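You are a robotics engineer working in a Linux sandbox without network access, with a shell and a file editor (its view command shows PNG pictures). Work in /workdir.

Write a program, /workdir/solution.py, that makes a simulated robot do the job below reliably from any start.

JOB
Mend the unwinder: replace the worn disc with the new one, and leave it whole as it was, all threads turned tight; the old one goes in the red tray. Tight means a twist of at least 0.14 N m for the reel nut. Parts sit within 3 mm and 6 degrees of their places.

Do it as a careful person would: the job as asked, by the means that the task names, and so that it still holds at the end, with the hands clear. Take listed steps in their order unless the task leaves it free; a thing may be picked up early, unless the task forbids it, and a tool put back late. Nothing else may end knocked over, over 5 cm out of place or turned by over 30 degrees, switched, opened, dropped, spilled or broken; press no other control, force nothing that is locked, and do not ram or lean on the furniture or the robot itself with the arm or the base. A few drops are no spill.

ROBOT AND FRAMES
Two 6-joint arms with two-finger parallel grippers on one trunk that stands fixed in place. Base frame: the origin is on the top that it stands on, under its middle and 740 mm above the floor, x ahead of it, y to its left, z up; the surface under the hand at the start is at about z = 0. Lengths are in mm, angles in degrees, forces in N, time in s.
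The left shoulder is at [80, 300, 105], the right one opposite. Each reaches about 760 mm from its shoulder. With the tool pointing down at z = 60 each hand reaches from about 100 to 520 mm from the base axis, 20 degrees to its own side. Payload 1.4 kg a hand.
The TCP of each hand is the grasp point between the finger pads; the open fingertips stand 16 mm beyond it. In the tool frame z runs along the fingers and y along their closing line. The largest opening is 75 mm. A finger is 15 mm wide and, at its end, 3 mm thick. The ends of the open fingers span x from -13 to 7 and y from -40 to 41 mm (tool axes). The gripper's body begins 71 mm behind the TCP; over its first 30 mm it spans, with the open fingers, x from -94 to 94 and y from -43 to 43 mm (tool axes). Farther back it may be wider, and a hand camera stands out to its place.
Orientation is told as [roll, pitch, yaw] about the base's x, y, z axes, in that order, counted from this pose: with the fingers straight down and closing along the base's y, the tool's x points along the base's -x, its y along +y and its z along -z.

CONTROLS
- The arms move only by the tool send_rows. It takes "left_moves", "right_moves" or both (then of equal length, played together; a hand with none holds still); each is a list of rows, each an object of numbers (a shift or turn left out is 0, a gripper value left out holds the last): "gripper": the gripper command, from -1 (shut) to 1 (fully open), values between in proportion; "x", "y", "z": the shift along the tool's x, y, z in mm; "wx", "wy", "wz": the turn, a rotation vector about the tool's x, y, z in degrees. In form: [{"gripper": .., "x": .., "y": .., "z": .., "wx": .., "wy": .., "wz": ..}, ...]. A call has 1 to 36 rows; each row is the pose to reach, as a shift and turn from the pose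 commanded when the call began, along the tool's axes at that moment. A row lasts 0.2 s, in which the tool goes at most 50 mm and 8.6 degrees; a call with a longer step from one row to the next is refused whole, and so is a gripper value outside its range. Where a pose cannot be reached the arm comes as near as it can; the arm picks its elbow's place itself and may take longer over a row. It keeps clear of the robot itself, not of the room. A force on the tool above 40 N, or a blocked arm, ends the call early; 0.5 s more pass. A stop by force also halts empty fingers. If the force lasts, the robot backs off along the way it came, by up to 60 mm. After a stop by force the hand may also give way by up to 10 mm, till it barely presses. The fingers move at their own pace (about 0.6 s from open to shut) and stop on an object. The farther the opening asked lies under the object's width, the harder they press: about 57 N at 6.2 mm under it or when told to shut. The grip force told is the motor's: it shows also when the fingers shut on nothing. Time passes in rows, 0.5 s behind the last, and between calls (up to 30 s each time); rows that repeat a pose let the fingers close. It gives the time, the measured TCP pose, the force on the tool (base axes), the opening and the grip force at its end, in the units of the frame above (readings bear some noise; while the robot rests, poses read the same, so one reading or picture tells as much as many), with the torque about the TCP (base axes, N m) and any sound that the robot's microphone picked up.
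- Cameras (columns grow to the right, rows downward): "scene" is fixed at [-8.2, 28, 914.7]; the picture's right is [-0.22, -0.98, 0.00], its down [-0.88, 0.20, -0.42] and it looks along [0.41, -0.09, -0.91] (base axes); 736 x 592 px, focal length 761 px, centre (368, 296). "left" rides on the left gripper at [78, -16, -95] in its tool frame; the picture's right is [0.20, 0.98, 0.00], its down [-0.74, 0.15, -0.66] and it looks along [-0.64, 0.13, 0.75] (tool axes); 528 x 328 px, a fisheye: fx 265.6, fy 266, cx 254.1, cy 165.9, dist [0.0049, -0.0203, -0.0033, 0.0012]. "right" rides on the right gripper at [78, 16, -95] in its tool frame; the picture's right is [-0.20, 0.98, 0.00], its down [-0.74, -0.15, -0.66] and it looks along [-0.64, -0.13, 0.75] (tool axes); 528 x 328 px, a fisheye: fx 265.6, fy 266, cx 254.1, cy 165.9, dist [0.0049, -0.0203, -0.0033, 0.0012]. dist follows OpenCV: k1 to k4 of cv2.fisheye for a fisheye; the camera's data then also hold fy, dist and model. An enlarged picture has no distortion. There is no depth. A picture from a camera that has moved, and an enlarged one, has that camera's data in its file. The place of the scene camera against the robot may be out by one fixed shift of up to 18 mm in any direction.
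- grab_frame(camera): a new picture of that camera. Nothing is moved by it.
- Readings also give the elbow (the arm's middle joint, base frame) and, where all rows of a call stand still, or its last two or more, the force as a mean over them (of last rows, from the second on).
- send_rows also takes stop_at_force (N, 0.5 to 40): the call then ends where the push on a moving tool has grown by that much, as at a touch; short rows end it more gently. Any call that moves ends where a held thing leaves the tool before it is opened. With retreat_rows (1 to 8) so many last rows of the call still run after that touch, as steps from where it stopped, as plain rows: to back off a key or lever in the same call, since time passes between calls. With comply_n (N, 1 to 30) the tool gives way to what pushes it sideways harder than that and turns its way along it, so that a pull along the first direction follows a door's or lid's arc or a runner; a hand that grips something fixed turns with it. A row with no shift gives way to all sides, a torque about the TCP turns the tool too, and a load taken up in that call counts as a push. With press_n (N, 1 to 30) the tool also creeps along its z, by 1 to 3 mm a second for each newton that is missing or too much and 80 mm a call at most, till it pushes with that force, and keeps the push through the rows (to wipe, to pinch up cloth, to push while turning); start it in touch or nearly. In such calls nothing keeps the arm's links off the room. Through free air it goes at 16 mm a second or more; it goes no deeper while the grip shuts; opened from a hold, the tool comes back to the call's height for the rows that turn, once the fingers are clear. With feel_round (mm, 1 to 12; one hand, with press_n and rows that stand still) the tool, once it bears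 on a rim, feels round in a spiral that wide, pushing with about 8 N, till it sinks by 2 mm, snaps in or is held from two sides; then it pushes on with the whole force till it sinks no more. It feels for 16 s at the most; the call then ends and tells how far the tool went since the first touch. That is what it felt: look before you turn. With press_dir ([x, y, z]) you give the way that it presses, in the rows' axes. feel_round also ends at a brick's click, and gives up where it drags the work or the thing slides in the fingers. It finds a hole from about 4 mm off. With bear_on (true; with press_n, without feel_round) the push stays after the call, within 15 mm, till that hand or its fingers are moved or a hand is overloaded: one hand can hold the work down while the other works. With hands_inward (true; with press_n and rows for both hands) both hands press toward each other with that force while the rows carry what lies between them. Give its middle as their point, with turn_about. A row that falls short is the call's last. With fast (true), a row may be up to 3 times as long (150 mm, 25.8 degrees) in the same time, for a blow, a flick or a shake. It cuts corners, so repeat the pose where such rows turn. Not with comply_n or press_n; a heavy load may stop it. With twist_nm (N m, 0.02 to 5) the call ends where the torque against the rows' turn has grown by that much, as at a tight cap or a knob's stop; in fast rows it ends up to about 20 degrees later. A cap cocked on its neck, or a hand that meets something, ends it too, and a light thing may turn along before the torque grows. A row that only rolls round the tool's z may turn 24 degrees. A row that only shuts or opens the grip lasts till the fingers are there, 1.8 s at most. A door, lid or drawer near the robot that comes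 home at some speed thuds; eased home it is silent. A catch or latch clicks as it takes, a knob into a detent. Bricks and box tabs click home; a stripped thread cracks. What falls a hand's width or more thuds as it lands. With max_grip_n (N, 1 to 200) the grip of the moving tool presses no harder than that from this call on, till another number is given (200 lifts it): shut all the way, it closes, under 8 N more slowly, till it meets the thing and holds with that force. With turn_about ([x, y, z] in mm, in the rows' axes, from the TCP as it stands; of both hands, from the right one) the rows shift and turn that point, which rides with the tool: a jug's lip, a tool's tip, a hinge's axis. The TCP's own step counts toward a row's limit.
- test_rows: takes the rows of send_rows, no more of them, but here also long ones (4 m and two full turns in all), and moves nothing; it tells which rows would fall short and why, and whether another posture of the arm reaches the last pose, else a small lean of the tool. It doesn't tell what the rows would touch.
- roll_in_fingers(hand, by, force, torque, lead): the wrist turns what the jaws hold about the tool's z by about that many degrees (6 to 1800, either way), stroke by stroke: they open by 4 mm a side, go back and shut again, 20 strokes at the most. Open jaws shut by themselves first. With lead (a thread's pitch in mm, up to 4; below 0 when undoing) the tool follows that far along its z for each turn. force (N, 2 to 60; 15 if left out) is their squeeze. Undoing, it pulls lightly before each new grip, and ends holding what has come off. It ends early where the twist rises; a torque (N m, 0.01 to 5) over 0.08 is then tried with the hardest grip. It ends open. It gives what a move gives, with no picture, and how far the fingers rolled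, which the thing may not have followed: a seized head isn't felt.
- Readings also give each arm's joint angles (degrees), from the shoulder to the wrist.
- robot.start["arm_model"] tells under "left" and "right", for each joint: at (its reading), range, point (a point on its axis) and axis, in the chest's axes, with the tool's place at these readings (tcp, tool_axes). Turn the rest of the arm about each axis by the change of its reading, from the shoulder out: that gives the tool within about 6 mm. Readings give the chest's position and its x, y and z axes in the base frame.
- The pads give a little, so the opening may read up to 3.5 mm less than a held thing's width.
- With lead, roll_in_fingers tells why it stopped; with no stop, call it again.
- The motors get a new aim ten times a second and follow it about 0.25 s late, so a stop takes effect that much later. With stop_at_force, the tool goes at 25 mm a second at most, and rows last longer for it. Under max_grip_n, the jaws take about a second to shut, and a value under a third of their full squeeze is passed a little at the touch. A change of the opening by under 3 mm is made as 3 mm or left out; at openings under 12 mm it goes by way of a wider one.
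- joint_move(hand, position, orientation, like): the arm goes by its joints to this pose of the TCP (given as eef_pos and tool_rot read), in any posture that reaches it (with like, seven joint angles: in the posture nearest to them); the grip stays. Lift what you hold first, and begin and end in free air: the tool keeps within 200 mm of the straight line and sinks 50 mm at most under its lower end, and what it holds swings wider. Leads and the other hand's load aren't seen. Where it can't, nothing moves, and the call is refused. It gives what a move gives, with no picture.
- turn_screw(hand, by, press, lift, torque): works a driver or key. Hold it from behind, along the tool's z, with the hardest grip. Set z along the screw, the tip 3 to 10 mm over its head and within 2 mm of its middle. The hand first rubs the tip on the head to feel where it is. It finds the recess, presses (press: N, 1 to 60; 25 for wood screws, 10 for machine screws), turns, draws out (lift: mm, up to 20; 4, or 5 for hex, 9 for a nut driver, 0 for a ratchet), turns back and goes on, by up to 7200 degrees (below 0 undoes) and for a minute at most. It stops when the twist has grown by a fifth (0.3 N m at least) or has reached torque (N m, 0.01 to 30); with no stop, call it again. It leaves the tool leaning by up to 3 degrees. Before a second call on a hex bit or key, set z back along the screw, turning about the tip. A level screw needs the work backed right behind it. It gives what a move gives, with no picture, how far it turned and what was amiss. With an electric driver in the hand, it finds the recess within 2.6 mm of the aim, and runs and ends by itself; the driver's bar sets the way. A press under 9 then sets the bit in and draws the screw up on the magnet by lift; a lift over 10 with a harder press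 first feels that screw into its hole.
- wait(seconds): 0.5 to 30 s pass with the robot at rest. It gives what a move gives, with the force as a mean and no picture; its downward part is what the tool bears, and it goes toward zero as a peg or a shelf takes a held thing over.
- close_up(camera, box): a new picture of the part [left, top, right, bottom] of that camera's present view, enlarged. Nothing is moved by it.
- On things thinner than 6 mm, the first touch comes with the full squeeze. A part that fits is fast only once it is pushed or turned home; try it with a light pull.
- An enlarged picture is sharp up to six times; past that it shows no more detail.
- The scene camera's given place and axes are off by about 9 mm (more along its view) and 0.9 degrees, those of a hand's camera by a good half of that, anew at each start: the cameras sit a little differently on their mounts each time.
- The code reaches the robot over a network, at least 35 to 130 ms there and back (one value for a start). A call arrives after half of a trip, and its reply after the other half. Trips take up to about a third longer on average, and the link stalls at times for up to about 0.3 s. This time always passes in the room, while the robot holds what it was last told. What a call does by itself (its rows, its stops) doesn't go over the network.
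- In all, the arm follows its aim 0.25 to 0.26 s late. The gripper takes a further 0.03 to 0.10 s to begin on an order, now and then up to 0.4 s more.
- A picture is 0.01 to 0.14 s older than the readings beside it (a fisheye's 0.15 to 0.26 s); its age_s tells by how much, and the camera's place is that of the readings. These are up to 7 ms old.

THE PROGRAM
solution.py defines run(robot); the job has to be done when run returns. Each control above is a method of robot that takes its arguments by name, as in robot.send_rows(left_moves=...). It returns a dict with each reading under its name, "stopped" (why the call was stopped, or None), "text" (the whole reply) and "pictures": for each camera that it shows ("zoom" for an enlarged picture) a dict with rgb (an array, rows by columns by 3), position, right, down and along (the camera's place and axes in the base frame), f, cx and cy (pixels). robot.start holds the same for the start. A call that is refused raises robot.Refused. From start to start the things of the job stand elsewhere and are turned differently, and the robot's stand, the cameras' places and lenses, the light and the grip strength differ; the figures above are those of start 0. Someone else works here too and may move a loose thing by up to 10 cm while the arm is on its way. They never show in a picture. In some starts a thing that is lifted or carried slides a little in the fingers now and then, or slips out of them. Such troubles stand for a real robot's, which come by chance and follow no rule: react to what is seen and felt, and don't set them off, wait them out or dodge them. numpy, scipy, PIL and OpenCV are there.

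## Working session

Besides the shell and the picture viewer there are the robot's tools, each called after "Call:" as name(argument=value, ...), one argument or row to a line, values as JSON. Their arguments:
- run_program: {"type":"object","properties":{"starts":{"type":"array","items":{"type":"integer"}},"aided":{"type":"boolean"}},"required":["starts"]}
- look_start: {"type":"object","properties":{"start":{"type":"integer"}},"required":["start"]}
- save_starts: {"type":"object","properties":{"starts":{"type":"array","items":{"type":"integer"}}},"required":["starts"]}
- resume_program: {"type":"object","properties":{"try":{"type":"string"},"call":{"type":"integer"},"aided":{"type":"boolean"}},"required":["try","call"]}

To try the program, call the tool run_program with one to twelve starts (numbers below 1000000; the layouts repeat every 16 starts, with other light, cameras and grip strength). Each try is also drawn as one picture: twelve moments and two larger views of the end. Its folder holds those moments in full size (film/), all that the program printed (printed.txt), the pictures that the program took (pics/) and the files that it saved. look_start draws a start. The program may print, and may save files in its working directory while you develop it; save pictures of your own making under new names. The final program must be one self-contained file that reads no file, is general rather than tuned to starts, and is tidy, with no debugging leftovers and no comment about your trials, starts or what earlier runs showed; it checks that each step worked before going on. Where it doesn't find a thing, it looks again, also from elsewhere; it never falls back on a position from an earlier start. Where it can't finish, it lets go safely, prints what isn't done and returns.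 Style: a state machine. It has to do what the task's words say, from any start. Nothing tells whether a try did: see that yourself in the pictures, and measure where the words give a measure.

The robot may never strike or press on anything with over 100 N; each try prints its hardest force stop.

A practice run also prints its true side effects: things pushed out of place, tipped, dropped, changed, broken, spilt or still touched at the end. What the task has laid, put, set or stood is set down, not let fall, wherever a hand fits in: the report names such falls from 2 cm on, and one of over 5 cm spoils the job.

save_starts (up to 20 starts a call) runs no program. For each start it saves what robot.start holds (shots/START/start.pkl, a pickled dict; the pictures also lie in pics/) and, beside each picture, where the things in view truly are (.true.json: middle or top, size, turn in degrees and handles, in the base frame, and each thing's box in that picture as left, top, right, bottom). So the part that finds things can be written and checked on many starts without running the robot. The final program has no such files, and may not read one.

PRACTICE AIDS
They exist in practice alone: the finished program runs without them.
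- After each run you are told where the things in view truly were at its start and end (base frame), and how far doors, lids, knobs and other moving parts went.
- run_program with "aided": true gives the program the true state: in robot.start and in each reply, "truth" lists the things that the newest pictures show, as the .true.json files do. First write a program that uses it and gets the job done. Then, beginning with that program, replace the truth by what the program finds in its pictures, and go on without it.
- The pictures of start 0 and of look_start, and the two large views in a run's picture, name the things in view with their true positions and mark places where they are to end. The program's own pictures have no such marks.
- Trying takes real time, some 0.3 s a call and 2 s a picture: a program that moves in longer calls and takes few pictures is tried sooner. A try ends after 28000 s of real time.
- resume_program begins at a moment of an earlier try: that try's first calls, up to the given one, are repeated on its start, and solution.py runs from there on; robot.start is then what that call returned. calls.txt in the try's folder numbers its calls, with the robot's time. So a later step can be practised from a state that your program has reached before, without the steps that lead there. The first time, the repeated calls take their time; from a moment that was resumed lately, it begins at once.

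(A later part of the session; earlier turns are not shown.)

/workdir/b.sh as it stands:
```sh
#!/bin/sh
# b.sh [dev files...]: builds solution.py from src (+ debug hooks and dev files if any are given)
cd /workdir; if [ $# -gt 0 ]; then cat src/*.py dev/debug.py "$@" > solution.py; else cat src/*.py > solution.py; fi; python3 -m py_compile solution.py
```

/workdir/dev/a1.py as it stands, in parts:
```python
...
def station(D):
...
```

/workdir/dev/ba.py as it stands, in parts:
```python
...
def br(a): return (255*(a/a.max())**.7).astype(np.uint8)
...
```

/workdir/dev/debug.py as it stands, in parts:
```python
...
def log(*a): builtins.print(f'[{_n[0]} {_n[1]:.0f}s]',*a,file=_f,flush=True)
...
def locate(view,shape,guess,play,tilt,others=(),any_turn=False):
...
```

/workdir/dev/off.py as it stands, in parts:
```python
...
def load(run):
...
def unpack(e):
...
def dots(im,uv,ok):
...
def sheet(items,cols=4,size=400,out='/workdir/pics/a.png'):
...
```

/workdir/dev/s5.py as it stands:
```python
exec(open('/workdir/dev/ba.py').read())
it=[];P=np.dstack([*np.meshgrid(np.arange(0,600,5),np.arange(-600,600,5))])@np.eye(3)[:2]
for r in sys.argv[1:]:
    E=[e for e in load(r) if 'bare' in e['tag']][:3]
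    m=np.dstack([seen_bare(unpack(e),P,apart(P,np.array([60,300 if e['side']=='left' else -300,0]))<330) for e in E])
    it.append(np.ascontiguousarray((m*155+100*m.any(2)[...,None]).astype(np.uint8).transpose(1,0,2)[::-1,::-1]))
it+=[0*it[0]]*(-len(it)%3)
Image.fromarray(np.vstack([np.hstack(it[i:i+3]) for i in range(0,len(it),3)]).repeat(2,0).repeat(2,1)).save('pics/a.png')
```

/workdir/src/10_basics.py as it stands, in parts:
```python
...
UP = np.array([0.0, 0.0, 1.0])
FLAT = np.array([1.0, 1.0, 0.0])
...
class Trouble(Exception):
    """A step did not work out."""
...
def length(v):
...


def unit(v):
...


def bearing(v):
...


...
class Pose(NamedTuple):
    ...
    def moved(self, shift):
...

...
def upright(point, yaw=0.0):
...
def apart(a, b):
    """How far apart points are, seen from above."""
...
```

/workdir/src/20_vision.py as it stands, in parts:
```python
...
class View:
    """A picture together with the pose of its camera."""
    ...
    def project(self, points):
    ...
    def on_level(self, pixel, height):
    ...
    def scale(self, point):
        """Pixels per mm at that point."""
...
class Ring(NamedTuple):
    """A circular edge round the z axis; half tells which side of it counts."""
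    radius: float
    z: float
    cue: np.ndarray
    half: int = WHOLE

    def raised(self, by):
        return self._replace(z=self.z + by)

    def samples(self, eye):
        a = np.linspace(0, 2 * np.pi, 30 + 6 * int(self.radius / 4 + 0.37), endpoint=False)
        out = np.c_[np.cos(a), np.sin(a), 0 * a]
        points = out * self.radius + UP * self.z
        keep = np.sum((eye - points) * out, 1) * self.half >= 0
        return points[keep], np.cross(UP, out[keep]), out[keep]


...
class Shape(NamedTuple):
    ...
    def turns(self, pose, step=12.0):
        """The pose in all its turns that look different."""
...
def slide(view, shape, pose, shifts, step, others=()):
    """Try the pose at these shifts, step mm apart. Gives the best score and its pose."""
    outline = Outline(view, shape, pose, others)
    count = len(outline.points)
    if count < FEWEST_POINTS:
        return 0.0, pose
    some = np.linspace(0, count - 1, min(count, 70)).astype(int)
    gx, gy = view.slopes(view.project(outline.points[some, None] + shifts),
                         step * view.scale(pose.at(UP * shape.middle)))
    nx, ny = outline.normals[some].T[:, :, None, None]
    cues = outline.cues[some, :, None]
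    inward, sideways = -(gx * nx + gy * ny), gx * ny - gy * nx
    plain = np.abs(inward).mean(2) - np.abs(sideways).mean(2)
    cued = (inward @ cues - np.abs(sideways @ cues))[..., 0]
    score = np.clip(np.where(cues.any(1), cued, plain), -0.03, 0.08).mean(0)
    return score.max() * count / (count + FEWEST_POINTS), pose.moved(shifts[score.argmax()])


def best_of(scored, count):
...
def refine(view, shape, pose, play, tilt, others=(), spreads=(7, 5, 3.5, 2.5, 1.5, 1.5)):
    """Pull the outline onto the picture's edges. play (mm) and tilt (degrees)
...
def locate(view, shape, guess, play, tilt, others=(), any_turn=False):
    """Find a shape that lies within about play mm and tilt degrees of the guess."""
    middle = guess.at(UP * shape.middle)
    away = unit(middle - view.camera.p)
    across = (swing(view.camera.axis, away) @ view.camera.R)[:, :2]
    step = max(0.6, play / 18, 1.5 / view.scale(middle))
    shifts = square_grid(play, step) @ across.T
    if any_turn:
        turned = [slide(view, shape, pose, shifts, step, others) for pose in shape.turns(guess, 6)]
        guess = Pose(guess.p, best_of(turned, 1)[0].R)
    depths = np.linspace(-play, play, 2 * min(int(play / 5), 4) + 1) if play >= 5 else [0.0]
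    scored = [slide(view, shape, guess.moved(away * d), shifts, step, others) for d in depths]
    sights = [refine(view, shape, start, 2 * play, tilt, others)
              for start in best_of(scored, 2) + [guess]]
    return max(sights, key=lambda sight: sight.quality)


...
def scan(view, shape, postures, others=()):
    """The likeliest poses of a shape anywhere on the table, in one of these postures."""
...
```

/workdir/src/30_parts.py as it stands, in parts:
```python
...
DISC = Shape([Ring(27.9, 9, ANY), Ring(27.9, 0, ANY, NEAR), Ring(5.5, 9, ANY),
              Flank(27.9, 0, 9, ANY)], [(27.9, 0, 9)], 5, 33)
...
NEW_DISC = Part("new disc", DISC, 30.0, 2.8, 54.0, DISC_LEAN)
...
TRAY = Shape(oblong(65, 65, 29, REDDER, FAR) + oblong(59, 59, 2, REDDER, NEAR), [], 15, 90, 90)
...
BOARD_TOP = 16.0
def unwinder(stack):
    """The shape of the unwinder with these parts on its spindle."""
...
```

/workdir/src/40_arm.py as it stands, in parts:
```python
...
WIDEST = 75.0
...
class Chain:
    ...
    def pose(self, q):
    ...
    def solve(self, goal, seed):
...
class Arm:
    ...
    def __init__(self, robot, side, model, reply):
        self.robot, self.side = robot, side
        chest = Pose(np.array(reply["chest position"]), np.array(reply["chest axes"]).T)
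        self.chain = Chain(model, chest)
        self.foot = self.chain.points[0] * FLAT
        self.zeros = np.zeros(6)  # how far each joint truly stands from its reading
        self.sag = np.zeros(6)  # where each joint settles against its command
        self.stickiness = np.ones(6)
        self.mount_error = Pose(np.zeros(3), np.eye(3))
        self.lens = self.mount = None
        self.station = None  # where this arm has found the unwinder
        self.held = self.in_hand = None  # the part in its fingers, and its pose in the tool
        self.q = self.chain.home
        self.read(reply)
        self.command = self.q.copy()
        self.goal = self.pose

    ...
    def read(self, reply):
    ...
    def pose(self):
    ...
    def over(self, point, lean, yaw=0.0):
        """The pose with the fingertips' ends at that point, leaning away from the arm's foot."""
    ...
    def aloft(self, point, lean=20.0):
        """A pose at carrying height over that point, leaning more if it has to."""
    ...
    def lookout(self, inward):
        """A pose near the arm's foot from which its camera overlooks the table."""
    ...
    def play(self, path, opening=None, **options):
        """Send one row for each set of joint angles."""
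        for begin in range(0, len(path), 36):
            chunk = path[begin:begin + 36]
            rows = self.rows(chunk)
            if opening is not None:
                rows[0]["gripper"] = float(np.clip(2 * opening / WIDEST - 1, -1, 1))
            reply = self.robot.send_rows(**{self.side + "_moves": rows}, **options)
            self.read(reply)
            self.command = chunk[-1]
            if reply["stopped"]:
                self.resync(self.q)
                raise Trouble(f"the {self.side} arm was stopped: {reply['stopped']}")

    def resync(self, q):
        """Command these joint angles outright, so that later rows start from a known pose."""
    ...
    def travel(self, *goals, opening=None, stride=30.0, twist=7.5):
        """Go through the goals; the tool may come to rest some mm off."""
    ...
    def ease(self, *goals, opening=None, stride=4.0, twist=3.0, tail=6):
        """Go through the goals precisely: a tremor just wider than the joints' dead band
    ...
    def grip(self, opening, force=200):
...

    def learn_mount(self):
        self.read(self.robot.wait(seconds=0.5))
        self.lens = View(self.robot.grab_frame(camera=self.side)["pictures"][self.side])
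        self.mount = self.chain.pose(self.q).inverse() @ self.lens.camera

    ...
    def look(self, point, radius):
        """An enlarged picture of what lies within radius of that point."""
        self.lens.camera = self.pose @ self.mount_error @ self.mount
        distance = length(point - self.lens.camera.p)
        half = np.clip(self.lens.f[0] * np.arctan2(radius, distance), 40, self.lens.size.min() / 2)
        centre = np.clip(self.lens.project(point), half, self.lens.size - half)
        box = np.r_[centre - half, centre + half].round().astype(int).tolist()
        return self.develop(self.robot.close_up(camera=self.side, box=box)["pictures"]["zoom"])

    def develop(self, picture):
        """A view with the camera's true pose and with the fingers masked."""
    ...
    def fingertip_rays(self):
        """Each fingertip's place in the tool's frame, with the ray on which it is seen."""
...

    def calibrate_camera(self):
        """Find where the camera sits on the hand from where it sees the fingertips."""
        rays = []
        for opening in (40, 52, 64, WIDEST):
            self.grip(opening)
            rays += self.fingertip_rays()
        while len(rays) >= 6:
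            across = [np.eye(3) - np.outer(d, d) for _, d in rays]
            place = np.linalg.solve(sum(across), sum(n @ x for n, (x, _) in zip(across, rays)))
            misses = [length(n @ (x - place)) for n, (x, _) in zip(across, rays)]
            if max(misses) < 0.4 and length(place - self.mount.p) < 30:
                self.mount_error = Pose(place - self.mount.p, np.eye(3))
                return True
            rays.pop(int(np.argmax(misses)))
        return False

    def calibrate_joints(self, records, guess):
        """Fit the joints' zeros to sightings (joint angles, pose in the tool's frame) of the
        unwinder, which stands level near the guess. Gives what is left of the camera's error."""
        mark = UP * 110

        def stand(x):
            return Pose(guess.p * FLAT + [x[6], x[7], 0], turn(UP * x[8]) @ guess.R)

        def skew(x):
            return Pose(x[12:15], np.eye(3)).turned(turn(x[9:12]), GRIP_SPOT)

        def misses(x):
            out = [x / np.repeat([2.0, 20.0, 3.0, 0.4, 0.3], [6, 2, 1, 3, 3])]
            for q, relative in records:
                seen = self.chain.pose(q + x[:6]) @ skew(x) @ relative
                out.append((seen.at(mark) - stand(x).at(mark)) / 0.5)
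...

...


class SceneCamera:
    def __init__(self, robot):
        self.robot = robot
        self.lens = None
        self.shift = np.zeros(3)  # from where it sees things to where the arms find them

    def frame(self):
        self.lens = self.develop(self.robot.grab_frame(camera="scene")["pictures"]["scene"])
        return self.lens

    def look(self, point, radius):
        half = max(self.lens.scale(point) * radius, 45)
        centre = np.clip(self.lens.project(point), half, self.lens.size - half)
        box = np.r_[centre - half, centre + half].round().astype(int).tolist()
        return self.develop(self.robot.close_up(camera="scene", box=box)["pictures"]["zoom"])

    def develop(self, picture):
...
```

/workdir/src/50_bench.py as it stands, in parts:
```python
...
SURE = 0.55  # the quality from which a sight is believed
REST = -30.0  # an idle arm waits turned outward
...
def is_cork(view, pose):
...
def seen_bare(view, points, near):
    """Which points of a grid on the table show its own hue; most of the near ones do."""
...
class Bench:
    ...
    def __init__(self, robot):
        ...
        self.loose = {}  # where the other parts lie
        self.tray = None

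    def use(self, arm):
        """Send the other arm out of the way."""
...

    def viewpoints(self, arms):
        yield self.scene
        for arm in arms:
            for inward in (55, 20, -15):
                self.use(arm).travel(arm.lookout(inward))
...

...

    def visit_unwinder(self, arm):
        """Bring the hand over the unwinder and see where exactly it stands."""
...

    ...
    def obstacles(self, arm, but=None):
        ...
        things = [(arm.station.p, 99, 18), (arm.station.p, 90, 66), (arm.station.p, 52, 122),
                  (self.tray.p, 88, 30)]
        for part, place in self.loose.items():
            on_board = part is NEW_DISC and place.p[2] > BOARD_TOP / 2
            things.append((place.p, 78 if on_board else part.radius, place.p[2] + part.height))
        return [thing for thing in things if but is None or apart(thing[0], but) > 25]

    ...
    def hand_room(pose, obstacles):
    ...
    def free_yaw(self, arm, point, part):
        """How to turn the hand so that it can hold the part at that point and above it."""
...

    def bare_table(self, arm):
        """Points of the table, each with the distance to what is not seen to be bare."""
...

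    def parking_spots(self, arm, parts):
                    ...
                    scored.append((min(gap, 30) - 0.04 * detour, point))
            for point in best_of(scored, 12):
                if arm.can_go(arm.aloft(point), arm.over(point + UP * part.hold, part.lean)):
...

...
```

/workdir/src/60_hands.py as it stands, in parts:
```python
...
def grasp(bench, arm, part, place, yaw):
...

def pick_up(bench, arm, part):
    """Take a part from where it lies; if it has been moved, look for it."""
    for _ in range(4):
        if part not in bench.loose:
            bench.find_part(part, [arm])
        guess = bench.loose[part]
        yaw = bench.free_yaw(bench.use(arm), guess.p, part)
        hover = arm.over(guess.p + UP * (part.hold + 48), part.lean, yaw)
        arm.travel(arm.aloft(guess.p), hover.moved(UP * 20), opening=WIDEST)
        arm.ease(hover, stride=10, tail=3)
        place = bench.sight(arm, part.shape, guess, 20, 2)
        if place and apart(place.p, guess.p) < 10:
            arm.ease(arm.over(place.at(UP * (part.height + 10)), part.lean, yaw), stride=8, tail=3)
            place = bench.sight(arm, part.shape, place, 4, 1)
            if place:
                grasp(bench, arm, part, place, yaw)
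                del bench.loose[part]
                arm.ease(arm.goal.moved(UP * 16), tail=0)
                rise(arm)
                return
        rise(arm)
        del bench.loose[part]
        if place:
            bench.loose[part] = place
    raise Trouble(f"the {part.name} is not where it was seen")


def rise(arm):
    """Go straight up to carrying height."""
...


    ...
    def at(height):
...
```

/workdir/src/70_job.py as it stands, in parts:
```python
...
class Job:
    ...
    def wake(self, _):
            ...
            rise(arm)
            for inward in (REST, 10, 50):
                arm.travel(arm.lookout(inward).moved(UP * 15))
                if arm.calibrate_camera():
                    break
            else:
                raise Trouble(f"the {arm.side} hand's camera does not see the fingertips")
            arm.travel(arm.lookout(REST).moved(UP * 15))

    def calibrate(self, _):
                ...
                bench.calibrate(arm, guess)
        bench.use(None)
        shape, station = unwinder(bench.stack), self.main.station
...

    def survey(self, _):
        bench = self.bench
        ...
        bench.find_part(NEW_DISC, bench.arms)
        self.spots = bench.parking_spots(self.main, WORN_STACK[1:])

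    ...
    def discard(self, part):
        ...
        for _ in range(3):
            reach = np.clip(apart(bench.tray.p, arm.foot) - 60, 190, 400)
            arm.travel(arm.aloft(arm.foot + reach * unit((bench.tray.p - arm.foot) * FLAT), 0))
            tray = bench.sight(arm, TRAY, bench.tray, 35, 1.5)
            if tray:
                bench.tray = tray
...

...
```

View /workdir/pics/a.png

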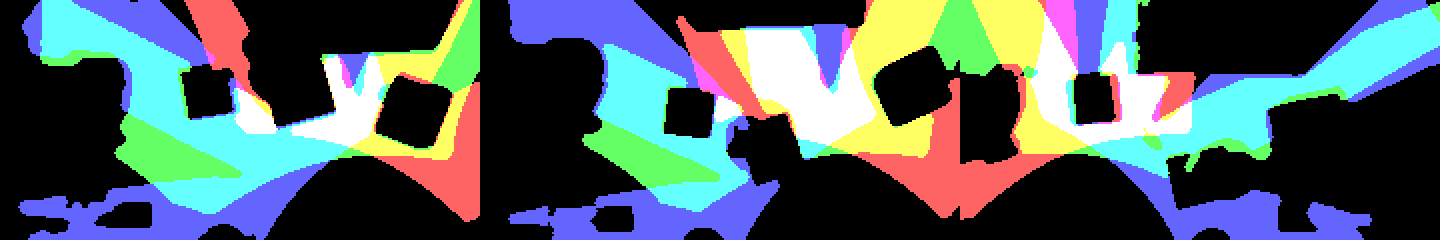

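```bash
cd /workdir && python3 - <<'E'
s=open('src/50_bench.py').read()
a=s.index('    def viewpoints(');b=s.index('    def visit_unwinder')
s=s[:a]+'''    def sight_from_above(self, arm, shape, guess, play):
        """Like sight, after going to where the camera looks down on the guess."""
        reach = np.clip(apart(guess.p, arm.foot) - 55, 175, 420)
        self.use(arm).travel(arm.aloft(arm.foot + reach * unit((guess.p - arm.foot) * FLAT), 0))
        return self.sight(arm, shape, guess, play, 1.5, any_turn=True)

    def viewpoints(self, arms):
        if arms[0].station is None:
            yield self.scene
        for arm in arms:
            for inward in (20, 55, -15):
                self.use(arm).travel(arm.lookout(inward))
                yield arm
            yield self.scene

    def search(self, name, shape, heights, arms, genuine=lambda view, pose: True):
        """Look for a shape all over the table, from one place after the other."""
        postures = [pose for z in heights for pose in shape.turns(upright(UP * z))]
        for eye in self.viewpoints(arms):
            for guess in scan(eye.frame(), shape, postures):
                view = eye.look(guess.at(UP * shape.middle), shape.extent + 15)
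                sight = locate(view, shape, guess, 10, 2)
                if sight.quality >= SURE and genuine(view, sight.pose):
                    place = view.on_level(view.project(sight.pose.p), guess.p[2])
                    return upright(place, bearing(sight.pose.R[:, 0]))
        raise Trouble(f"the {name} is not to be seen")

    def find_unwinder(self, arms):
        return self.search("unwinder", unwinder(self.stack), [0], arms)

    def find_tray(self, arms):
        self.tray = self.search("red tray", TRAY, [0], arms, is_red)

    def find_part(self, part, arms):
        def genuine(view, pose):
            taken = any(apart(pose.p, place.p) < 20
                        for other, place in self.loose.items() if other is not part)
            return not taken and (part.shape is not DISC
                                  or is_cork(view, pose) == (part is NEW_DISC))

        self.loose[part] = self.search(part.name, part.shape, [0, BOARD_TOP], arms, genuine)

'''+s[b:]
s=s.replace('''                  (self.tray.p, 88, 30)]
        for part, place in self.loose.items():
            on_board = part is NEW_DISC and place.p[2] > BOARD_TOP / 2
            things.append((place.p, 78 if on_board else part.radius, place.p[2] + part.height))
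''','''                  (self.tray.p, 88, 30), (self.board, 78, 22)]
        things += [(place.p, part.radius, place.p[2] + part.height)
                   for part, place in self.loose.items()]
''').replace("        self.tray = None\n","        self.tray = self.board = None\n")
a=s.index('    def bare_table');b=s.index('            for point in best_of(scored, 12)')
s=s[:a]+'''    def open_table(self, arm):
        """Points of the table, each with its distance from anything unknown."""
        step = 5
        points = np.dstack(np.meshgrid(np.arange(0, 600, step), np.arange(-700, 700, step)))
        points = points @ np.eye(3)[:2]
        known = apart(points, arm.foot) < 215
        for middle, radius, _ in self.obstacles(arm):
            known |= apart(points, middle) < radius + 20
        for inward in (60, 25, -10):
            self.use(arm).travel(arm.lookout(inward))
            known |= seen_bare(arm.frame(), points, apart(points, arm.foot) < 330)
        known = cv2.medianBlur(known.astype(np.uint8), 7)
        return points, step * cv2.distanceTransform(known, cv2.DIST_L2, 5)

    def parking_spots(self, arm, parts):
        """A free spot of the table for each of these parts."""
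        points, room = (a[::3, ::3] for a in self.open_table(arm))
        reach = apart(points, arm.foot)
        handy = (reach > 232) & (reach < 455) & (points[..., 0] > 130)
        obstacles, spots = self.obstacles(arm), {}
        for part in sorted(parts, key=lambda part: -part.radius):
            scored = []
            for point, free in zip(points[handy], room[handy]):
                gap = min(apart(point, middle) - radius for middle, radius, _ in obstacles)
                gap = min(gap - part.radius - 15, free - 75, self.hand_room(
                    arm.over(point + UP * part.hold, part.lean), obstacles))
                if gap > -5:
                    detour = apart(point, arm.station.p) + abs(apart(point, arm.foot) - 310)
                    scored.append((min(gap, 15) - 0.04 * detour, point))
'''+s[b:]
open('src/50_bench.py','w').write(s)

s=open('src/60_hands.py').read()
a=s.index('def pick_up(');b=s.index('def rise(')
s=s[:a]+'''def pick_up(bench, arm, part):
    """Take a part from where it lies; if it has been moved, look for it."""
    for _ in range(4):
        if part not in bench.loose:
            bench.find_part(part, [arm])
        place = bench.sight_from_above(arm, part.shape, bench.loose.pop(part), 40)
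        if place is None:
            continue
        bench.loose[part] = place
        yaw = bench.free_yaw(arm, place.p, part)
        hover = arm.over(place.p + UP * (part.height + 12), part.lean, yaw)
        arm.travel(arm.aloft(place.p), hover.moved(UP * 35), opening=WIDEST)
        arm.ease(hover, stride=8, tail=3)
        place = bench.sight(arm, part.shape, place, 10, 1.5)
        if place:
            grasp(bench, arm, part, place, yaw)
            del bench.loose[part]
            arm.ease(arm.goal.moved(UP * 16), tail=0)
        rise(arm)
        if arm.held:
            return
    raise Trouble(f"the {part.name} is not where it was seen")


'''+s[b:]
open('src/60_hands.py','w').write(s)

s=open('src/70_job.py').read()
s=s.replace("(REST, 10, 50)","(55, 20, REST)")
a=s.index('        bench.use(None)');b=s.index('    def survey')
s=s[:a]+'\n'+s[b:]
s=s.replace("        self.spots = bench.parking","        bench.board = bench.loose[NEW_DISC].p\n        self.spots = bench.parking")
a=s.index('            reach = np.clip');b=s.index('            if tray:')
s=s[:a]+"            tray = bench.sight_from_above(arm, TRAY, bench.tray, 40)\n"+s[b:]
open('src/70_job.py','w').write(s)

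s=open('src/40_arm.py').read()
a=s.index('class SceneCamera')
s=s[:a]+'''class SceneCamera:
    def __init__(self, robot):
        self.robot = robot
        self.lens = None

    def frame(self):
        self.lens = View(self.robot.grab_frame(camera="scene")["pictures"]["scene"])
        return self.lens

    def look(self, point, radius):
        half = max(self.lens.scale(point) * radius, 45)
        centre = np.clip(self.lens.project(point), half, self.lens.size - half)
        box = np.r_[centre - half, centre + half].round().astype(int).tolist()
        return View(self.robot.close_up(camera="scene", box=box)["pictures"]["zoom"])
'''
open('src/40_arm.py','w').write(s)
E
sed -i 's/bare_table/open_table/' dev/main.py; sed -i "s/'bare' in/'open_table' in/" dev/s5.py
cat > lg.sh <<'E'
#!/bin/sh
# lg.sh run regex: filtered log
grep -E "$2" /workdir/runs/$1/log.txt | sed -E 's/<run<run|<run<<module>|<run//; s/ +/ /g; s/\[ /[/g' | cut -c1-${3:-170}
E
cat > sm.sh <<'E'
#!/bin/sh
for r in /workdir/runs/$1*; do echo "== $(basename $r): $(grep STATE $r/log.txt | tail -1) | $(tail -1 $r/log.txt | cut -c1-100)"; grep -E "PRINT|TEXT|REFUSED|Error" $r/log.txt | cut -c1-220 | head -${2:-6}; done
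E
chmod +x lg.sh sm.sh; ./b.sh dev/main.py
```

```text
(no output)
```

Call:
run_program(
  starts=[3,5,10,14],
  aided=true,
)

```text
start 3: the program ran to its end; ended at 484 s after 289 calls; force stops 0; side effects: rs disc is still touched; picture: runs/014_start3/film.png
truly, at the start (base frame, mm): unwinder base middle [297.0, -123.0, 59.0], turned -79.0 degrees; new disc middle [303.0, 182.0, 21.0], turned 66.0 degrees; string reel middle [297.0, -123.0, 70.0], turned -79.0 degrees; centring bush middle [297.0, -123.0, 93.0], turned -79.0 degrees; reel nut middle [297.0, -123.0, 112.0], turned -79.0 degrees; red tray top [290.0, -332.0, 4.0], turned 66.0 degrees; red tray middle [290.0, -332.0, 15.0], turned -114.0 degrees; spares board middle [303.0, 182.0, 8.0], turned -114.0 degrees; towel middle [305.0, 479.0, 22.0], its own corners [[214.0, 462.0, 4.0], [268.0, 528.0, 4.0], [254.0, 563.0, 13.0], [434.0, 388.0, 10.0]], 25% lying open; unwinder leaflet middle [520.0, -76.0, 133.0], turned -89.0 degrees; red t-shirt middle [317.0, -644.0, 32.0], its own corners (two of the hem, then the upper outer ends) [[396.0, -640.0, 1.0], [324.0, -648.0, 1.0], [268.0, -546.0, 1.0], [372.0, -721.0, 1.0]], the middle of its top edge [233.0, -622.0, 5.0], 21% lying open
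truly, at the end (base frame, mm): unwinder base middle [297.0, -123.0, 59.0], turned -79.0 degrees; new disc middle [289.0, -108.0, 139.0], turned 31.0 degrees; reel hub middle [417.0, -404.0, 16.0], turned -132.0 degrees; string reel middle [164.0, 1.0, 22.0], turned -44.0 degrees; centring bush middle [241.0, 77.0, 10.0], turned -52.0 degrees; reel nut middle [343.0, -463.0, 9.0], turned -119.0 degrees; worn disc middle [289.0, -332.0, 9.0], turned -97.0 degrees; red tray top [290.0, -332.0, 4.0], turned 66.0 degrees; red tray middle [290.0, -332.0, 15.0], turned -114.0 degrees; unwinder leaflet middle [520.0, -76.0, 133.0], turned -89.0 degrees; red t-shirt middle [317.0, -644.0, 32.0], its own corners (two of the hem, then the upper outer ends) [[396.0, -640.0, 1.0], [324.0, -648.0, 1.0], [268.0, -546.0, 1.0], [372.0, -721.0, 1.0]], the middle of its top edge [233.0, -622.0, 5.0], 21% lying open; spares board middle [303.0, 182.0, 8.0], turned -114.0 degrees
Trouble: the unwinder is not where it was seen

start 5: the program ran to its end; ended at 378 s after 234 calls; force stops 0; side effects: none; picture: runs/014_start5/film.png
truly, at the start (base frame, mm): unwinder base middle [351.0, -148.0, 59.0], turned -73.0 degrees; new disc middle [358.0, 78.0, 21.0], turned 101.0 degrees; string reel middle [351.0, -148.0, 70.0], turned -73.0 degrees; centring bush middle [351.0, -148.0, 93.0], turned -73.0 degrees; reel nut middle [351.0, -148.0, 112.0], turned -73.0 degrees; red tray top [311.0, -410.0, 4.0], turned 70.0 degrees; towel middle [305.0, 379.0, 22.0], its own corners [[214.0, 362.0, 4.0], [268.0, 428.0, 4.0], [254.0, 463.0, 13.0], [434.0, 288.0, 10.0]], 25% lying open; unwinder leaflet middle [557.0, -260.0, 133.0], turned -87.0 degrees;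 red tray middle [311.0, -410.0, 15.0], turned -110.0 degrees; spares board middle [358.0, 78.0, 8.0], turned -79.0 degrees
truly, at the end (base frame, mm): unwinder base middle [351.0, -148.0, 59.0], turned -73.0 degrees; new disc middle [358.0, 78.0, 21.0], turned 101.0 degrees; reel hub middle [351.0, -148.0, 55.0], turned -73.0 degrees; string reel middle [351.0, -148.0, 70.0], turned -73.0 degrees; centring bush middle [179.0, 21.0, 14.0], turned 162.0 degrees; reel nut middle [238.0, -559.0, 9.0], turned 61.0 degrees; red tray top [311.0, -410.0, 4.0], turned 70.0 degrees; spares board middle [358.0, 78.0, 8.0], turned -79.0 degrees; towel middle [305.0, 379.0, 22.0], its own corners [[214.0, 362.0, 4.0], [268.0, 428.0, 4.0], [254.0, 463.0, 13.0], [434.0, 288.0, 10.0]], 25% lying open
Trouble: the right arm was stopped: stopped in row 10 (right hand): the held thing left the tool; the commanded pose is now the measured one

start 10: the program ran to its end; ended at 361 s after 217 calls; force stops 0; side effects: none; picture: runs/014_start10/film.png
truly, at the start (base frame, mm): unwinder base middle [317.0, 3.0, 59.0], turned -62.0 degrees; new disc middle [240.0, 272.0, 21.0], turned 83.0 degrees; string reel middle [317.0, 3.0, 70.0], turned -62.0 degrees; centring bush middle [317.0, 3.0, 93.0], turned -62.0 degrees; reel nut middle [317.0, 3.0, 112.0], turned -62.0 degrees; worn disc middle [317.0, 3.0, 35.0], turned -62.0 degrees; red tray top [291.0, -269.0, 4.0], turned 115.0 degrees; red tray middle [291.0, -269.0, 15.0], turned -65.0 degrees; spares board middle [240.0, 272.0, 8.0], turned -97.0 degrees; unwinder leaflet middle [527.0, 37.0, 133.0], turned -90.0 degrees; red t-shirt middle [267.0, -544.0, 32.0], its own corners (two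 of the hem, then the upper outer ends) [[346.0, -540.0, 1.0], [274.0, -548.0, 1.0], [218.0, -446.0, 1.0], [322.0, -621.0, 1.0]], the middle of its top edge [183.0, -522.0, 5.0], 21% lying open; towel middle [255.0, 579.0, 22.0], its own corners [[164.0, 562.0, 4.0], [218.0, 628.0, 4.0], [204.0, 663.0, 13.0], [384.0, 488.0, 10.0]], 25% lying open
truly, at the end (base frame, mm): unwinder base middle [317.0, 3.0, 59.0], turned -62.0 degrees; new disc middle [240.0, 272.0, 21.0], turned 83.0 degrees; string reel middle [317.0, 3.0, 70.0], turned -62.0 degrees; centring bush middle [241.0, -126.0, 10.0], turned -67.0 degrees; reel nut middle [423.0, -258.0, 9.0], turned -82.0 degrees; red tray top [291.0, -269.0, 4.0], turned 115.0 degrees; spares board middle [240.0, 272.0, 8.0], turned -97.0 degrees; unwinder leaflet middle [527.0, 37.0, 133.0], turned -90.0 degrees; towel middle [255.0, 579.0, 22.0], its own corners [[164.0, 562.0, 4.0], [218.0, 628.0, 4.0], [204.0, 663.0, 13.0], [384.0, 488.0, 10.0]], 25% lying open; red tray middle [291.0, -269.0, 15.0], turned -65.0 degrees
Trouble: the reel is not to be seen on the spindle

start 14: the program ran to its end; ended at 22 s after 31 calls; force stops 0; side effects: none; picture: runs/014_start14/film.png
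truly, at the start (base frame, mm): unwinder base middle [165.0, 2.0, 59.0], turned -77.0 degrees; new disc middle [355.0, 251.0, 21.0], turned 95.0 degrees; string reel middle [165.0, 2.0, 70.0], turned -77.0 degrees; centring bush middle [165.0, 2.0, 93.0], turned -77.0 degrees; reel nut middle [165.0, 2.0, 112.0], turned -77.0 degrees; red tray top [283.0, -253.0, 4.0], turned 102.0 degrees; spares board middle [355.0, 251.0, 8.0], turned -85.0 degrees; red tray middle [283.0, -253.0, 15.0], turned -78.0 degrees; unwinder leaflet middle [514.0, -55.0, 133.0], turned -90.0 degrees; towel middle [305.0, 529.0, 22.0], its own corners [[214.0, 512.0, 4.0], [268.0, 578.0, 4.0], [254.0, 613.0, 13.0], [434.0, 438.0, 10.0]], 25% lying open; red t-shirt middle [317.0, -594.0, 32.0], its own corners (two of the hem, then the upper outer ends) [[396.0, -590.0, 1.0], [324.0, -598.0, 1.0], [268.0, -496.0, 1.0], [372.0, -671.0, 1.0]], the middle of its top edge [233.0, -572.0, 5.0], 21% lying open
truly, at the end (base frame, mm): unwinder base middle [165.0, 2.0, 59.0], turned -77.0 degrees; new disc middle [355.0, 251.0, 21.0], turned 95.0 degrees; string reel middle [165.0, 2.0, 70.0], turned -77.0 degrees; centring bush middle [165.0, 2.0, 93.0], turned -77.0 degrees; reel nut middle [165.0, 2.0, 112.0], turned -77.0 degrees; red tray top [283.0, -253.0, 4.0], turned 102.0 degrees; red tray middle [283.0, -253.0, 15.0], turned -78.0 degrees; towel middle [305.0, 529.0, 22.0], its own corners [[214.0, 512.0, 4.0], [268.0, 578.0, 4.0], [254.0, 613.0, 13.0], [434.0, 438.0, 10.0]], 25% lying open; spares board middle [355.0, 251.0, 8.0], turned -85.0 degrees; unwinder leaflet middle [514.0, -55.0, 133.0], turned -90.0 degrees; red t-shirt middle [317.0, -594.0, 32.0], its own corners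 (two of the hem, then the upper outer ends) [[396.0, -590.0, 1.0], [324.0, -598.0, 1.0], [268.0, -496.0, 1.0], [372.0, -671.0, 1.0]], the middle of its top edge [233.0, -572.0, 5.0], 21% lying open
Trouble: the left hand's camera does not see the fingertips
```

```bash
cd /workdir; ./sm.sh 014
```

```text
== 014_start10: [217 360s] STATE recover  real 523 | [217 360s] END real 523
[217 360s] PRINT Trouble: the reel is not to be seen on the spindle
== 014_start14: [31 22s] STATE recover  real 21 | [31 22s] END real 21
[31 22s] PRINT Trouble: the left hand's camera does not see the fingertips
== 014_start3: [289 483s] STATE recover  real 669 | [289 483s] END real 669
[289 483s] PRINT Trouble: the unwinder is not where it was seen
== 014_start5: [234 377s] STATE recover  real 589 | [234 377s] END real 589
[233 377s]   TEXT send_rows ['stopped in row 10 (right hand): the held thing left the tool; the commanded pose is now the measured one'] stopped in row 10 (right hand): the held thing left the tool; the commanded pose is
[234 377s] PRINT Trouble: the right arm was stopped: stopped in row 10 (right hand): the held thing left the tool; the commanded pose is now the measured one
```

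```bash
cd /workdir && ./lg.sh 014_start5 '^\[(22[5-9]|23[0-9]) ' 150; echo; ./lg.sh 014_start10 '^\[(21[2-7]) .*see'; ./lg.sh 014_start3 'STATE|FREE|NUT|HOLD|SPOT|^\[28[0-9] .*see' 130; cat > dev/pic.py <<'E'
"""pic.py size cols run:calls ...  (call 'last' = last view; suffix r = raw)"""
exec(open('/workdir/dev/ba.py').read())
it=[]
for a in sys.argv[3:]:
    r,cs=a.split(':');L=load(r)
    for c in cs.split(','):
        raw=c.endswith('r');c=c.rstrip('r');e=L[int(c)] if c[0]=='-' else [e for e in L if e['call']==int(c)][0]
        v=unpack(e);im=br(v.rgb)
        if not raw:
            for f in e['fits']: dots(im,f['uv'],f['ok'])
        it.append((f"{r[-8:]} {e['call']} {e['tag'][:30]}",im))
sheet(it,int(sys.argv[2]),int(sys.argv[1]))
E
python3 dev/pic.py 390 4 014_start14:7,13,22,31 014_start10:-1 014_start3:-2,-1,-4
```

```text
[225 365s] r ease<settle<grasp p [346.8 -155.7 110.6] miss [-0.3 -0. -1. ] [-0.2 -0.1 0. ] dq [0.2 0.1 0.2 -0.1 0.2 0.1] F [-1.6 -0.7 -1. ] Mz 0.0 w 7
[226 367s] r grip<grasp<take_off p [347. -155.9 110.7] miss [-0.1 -0.2 -0.9] [-0.2 -0.1 0. ] dq [0.2 0.1 0.2 -0.1 0.2 0.1] F [-1.1 -0.8 -0.5] Mz 0.0 w
[227 367s] see sight<check_hold<grasp q=0.96 n=97 at [349.4 -154.7 83.5] off [-0.3 0.1 -0.1] [0. 0. 0.]
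[227 367s] HOLD centring bush [0.1 -0.3 11.4] lean 19.8 roll -0.3 tool [0.1 -0.1 -0.7]
[228 370s] r ease<take_off<park p [346.2 -156. 158.9] miss [0. -1.5 -1.7] [0.2 -0.1 0.1] dq [-0.2 -0.2 0.9 -0.6 -0.2 -0.2] F [0.3 1. -0.9] Mz -0.02 w 
[229 370s] yaw 0
[230 373s] r travel<set_down<park p [223.1 64.2 175.4] miss [-0.9 1.7 5.4] [1.1 -0.3 0. ] dq [0.3 -0.5 -0.2 -0.3 -0.1 0.3] F [-2.6 -2.7 -3.1] Mz -0.01
[231 374s] r travel<set_down<park p [218.8 60. 77.3] miss [-5.2 -2.9 4.9] [-0.8 0.9 0. ] dq [0.5 -0.1 -0.9 2.3 -0.3 0.6] F [0.9 1.6 0.3] Mz -0.06 w 36
[232 374s] see sight<check_hold<set_down q=1.00 n=97 at [220.1 64.5 50.1] off [0.7 2.8 0.2] [0.3 -0.1 -0. ]
[232 374s] HOLD centring bush [0.1 -0.4 11.3] lean 20.1 roll -0.3 tool [0.2 -0. -0.8]
[233 377s] TEXT send_rows ['stopped in row 10 (right hand): the held thing left the tool; the commanded pose is now the measured one'] stopped in row 
[234 377s] Traceback (most recent call last):
[234 377s] PRINT Trouble: the right arm was stopped: stopped in row 10 (right hand): the held thing left the tool; the commanded pose is now the measu
[234 377s] STATE recover real 589
[234 377s] END real 589

[213 356s] see sight<visit_unwinder<take_off q=0.84 n=339 at [301.8 -2.4 -1. ] off [-2.4 -3.9 -1. ] [-0.7 0.5 -0.1]
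[217 360s] see sight<sight_on_spindle<take_off q=0.87 n=269 at [306.1 0.9 47.7] off [3.5 2.2 1. ] [0.8 -0.6 -0. ]
[217 360s] PRINT Trouble: the reel is not to be seen on the spindle
[0 0s] STATE wake real 0
[28 28s] STATE calibrate real 23
[57 92s] STATE survey real 74
[75 110s] SPOTS {'reel': array([150., 5.]), 'reel hub': array([405., -400.]), 'centring bush': array([225., 80.]), 'reel nut': arr
[75 110s] STATE unscrew reel nut real 93
[81 117s] NUT 102.95 10 100
[129 223s] FREE False 108.51
[137 240s] FREE False 109.2
[145 257s] FREE False 109.9
[153 275s] FREE True 110.59
[157 278s] NUT 110.4 10 100
[157 278s] STATE park reel nut real 442
[166 289s] HOLD reel nut [0.4 0.2 4.5] lean 20.3 roll -0.0 tool [-0.6 -0.1 -0.3]
[171 297s] HOLD reel nut [0.4 0.2 4.5] lean 20.3 roll -0.0 tool [-0.6 -0.1 -0.3]
[179 312s] STATE park centring bush real 482
[188 324s] HOLD centring bush [-0.2 -0.2 14.2] lean 20.2 roll 0.3 tool [1. -0. 2.]
[193 331s] HOLD centring bush [-0.4 -0.2 14. ] lean 20.3 roll 0.3 tool [1.1 0. 1.8]
[201 346s] STATE park reel real 518
[210 358s] HOLD reel [0.3 0.2 33.4] lean 19.7 roll -0.0 tool [-0.7 0. -0.9]
[215 367s] HOLD reel [0.3 0.2 33.4] lean 19.7 roll -0.0 tool [-0.7 0. -0.9]
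[223 381s] STATE park reel hub real 560
[232 393s] HOLD reel hub [0.5 0.5 13.9] lean 19.8 roll 0.2 tool [-0.7 0.1 0.1]
[237 404s] HOLD reel hub [0.6 0.5 13.9] lean 19.7 roll 0.1 tool [-0.7 0.1 0.2]
[245 419s] STATE discard worn disc real 599
[254 433s] HOLD worn disc [0.6 0.4 1.5] lean 39.8 roll 0.1 tool [-0.5 -0. 0.5]
[262 444s] HOLD worn disc [1.9 1.7 0.9] lean 40.4 roll -1.1 tool [-2.3 0.2 1.2]
[270 460s] STATE fit new disc real 643
[280 474s] see sight<check_hold<grasp q=0.97 n=114 at [299.5 176.9 16.4] off [0.1 0.1 -0.2] [-0. 0. 0.]
[280 474s] HOLD new disc [-0.6 0.1 2.1] lean 40.2 roll 0.2 tool [-0.9 0.2 -0.2]
[284 481s] see sight<visit_unwinder<put_on q=0.68 n=192 at [285.6 -124.4 -0.3] off [-6.3 4.2 -0.3] [0.3 0.3 -0. ]
[286 482s] see sight<visit_unwinder<put_on q=0.66 n=190 at [281.5 -113.4 -1.6] off [-3.3 9.3 -1.3] [1.4 0.7 -0.1]
[288 483s] see sight<visit_unwinder<put_on q=0.36 n=191 at [289.9 -127.2 -2. ] off [8.8 -13.6 -0.4] [-0.1 0.3 0.1]
[289 483s] see sight<visit_unwinder<put_on q=0.83 n=207 at [292.4 -130.5 2.9] off [10.5 -15.9 4.5] [-0.7 -0.8 18.1]
 put_on(bench, arm, self.nut_height if part is NUT else part.seat)
[289 483s] PRINT Trouble: the unwinder is not where it was seen
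[289 483s] STATE recover real 669
```

View /workdir/pics/a.png

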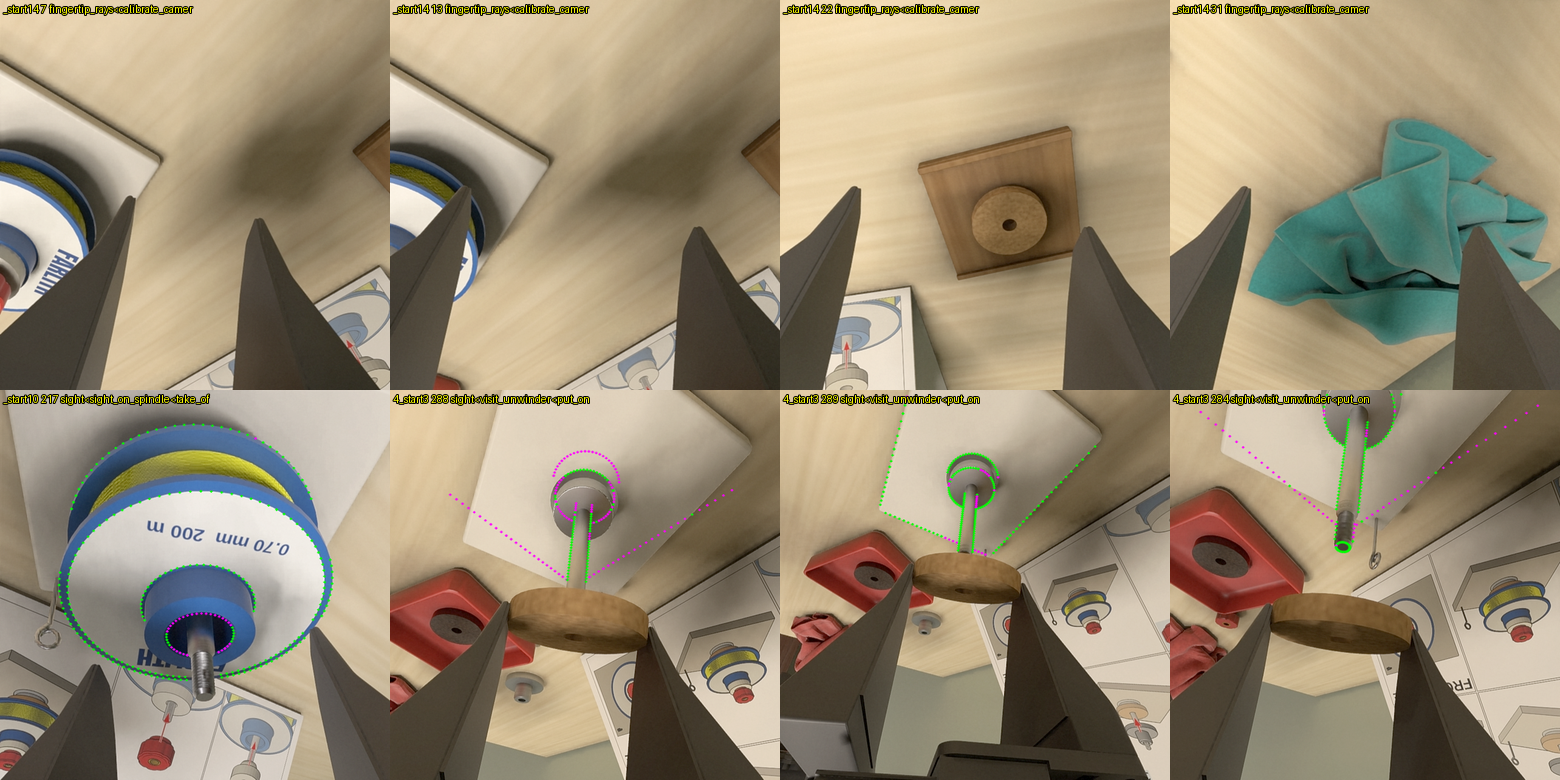

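```bash
cd /workdir && python3 - <<'E'
s=open('src/40_arm.py').read()
a=s.index('    def calibrate_camera(');b=s.index('    def calibrate_joints')
s=s[:a]+'''    def calibrate_camera(self):
        """Find where the camera sits on the hand from where it sees the fingertips."""
        def across(ray):
            return np.eye(3) - np.outer(ray, ray)

        def meeting(some):
            return np.linalg.solve(sum(across(ray) for _, ray in some),
                                   sum(across(ray) @ apex for apex, ray in some))

        def through(place):
            return [(apex, ray) for apex, ray in rays if length(across(ray) @ (apex - place)) < 0.3
                    and length(place - self.mount.p) < 30]

        def support(some):
            sides = np.unique([round(apex[1] / 2) for apex, _ in some])
            return min(sum(sides < 0), sum(sides > 0)), len(some)

        rays = []
        for inward in (35, 5, 60, -20, 20, -45):
            self.travel(self.lookout(inward).moved(UP * 15))
            for opening in (40, 52, 64, WIDEST):
                self.grip(opening)
                rays += self.fingertip_rays()
            agreeing = max((through(meeting([a, b])) for a in rays for b in rays
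                            if a[0][1] < 0 < b[0][1]), key=support, default=[])
            if support(agreeing) >= (3, 7):
                self.mount_error = Pose(meeting(agreeing) - self.mount.p, np.eye(3))
                return
        raise Trouble(f"the {self.side} hand's camera does not see the fingertips")

'''+s[b:]
s=s.replace('''            if reply["stopped"]:
                self.resync(self.q)
''','''            self.at_rest = False
            if reply["stopped"]:
                self.command, self.goal = self.q, self.pose
''')
s=s.replace('''    def learn_mount(self):
        self.read(self.robot.wait(seconds=0.5))
''','''    def rest(self):
        """Pictures lag behind the readings, so the arm has to stand still for them."""
        while not self.at_rest:
            before = self.q
            self.read(self.robot.wait(seconds=0.5))
            self.at_rest = np.abs(self.q - before).max() < 0.2

    def learn_mount(self):
        self.rest()
''').replace('''    def frame(self):
        return self.develop(''','''    def frame(self):
        self.rest()
        return self.develop(''').replace('''radius of that point."""
        self.lens.camera''','''radius of that point."""
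        self.rest()
        self.lens.camera''').replace("        self.q = self.chain.home\n","        self.at_rest = False\n        self.q = self.chain.home\n")
open('src/40_arm.py','w').write(s)
s=open('src/70_job.py').read()
a=s.index('            for inward in (55, 20');b=s.index('            arm.travel(arm.lookout(REST)')
s=s[:a]+"            arm.calibrate_camera()\n"+s[b:]
open('src/70_job.py','w').write(s)
s=open('src/20_vision.py').read()
s=s.replace("min(count, 70))","min(count, max(70, 50000 // len(shifts))))")
s=s.replace('''    return max(sights, key=lambda sight: sight.quality)
''','''    if any_turn and shape.period:
        best = max(sights, key=lambda sight: sight.quality).pose
        turned = [slide(view, shape, pose, np.zeros((1, 3)), 2, others)
                  for pose in shape.turns(best, 2)]
        sights += [refine(view, shape, start, play, tilt, others) for start in best_of(turned, 2)]
    return max(sights, key=lambda sight: sight.quality)
''')
s=s.replace("keep = np.sum((eye - points) * out, 1) * self.half >= 0","keep = np.sum((eye - points) * out, 1) * self.half * (eye[2] - self.z) >= 0")
s=s.replace('''half tells which side of it counts."""''','''half tells which side of it counts,
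    seen from above."""''')
open('src/20_vision.py','w').write(s)
E
./b.sh dev/main.py
```

```text
(no output)
```

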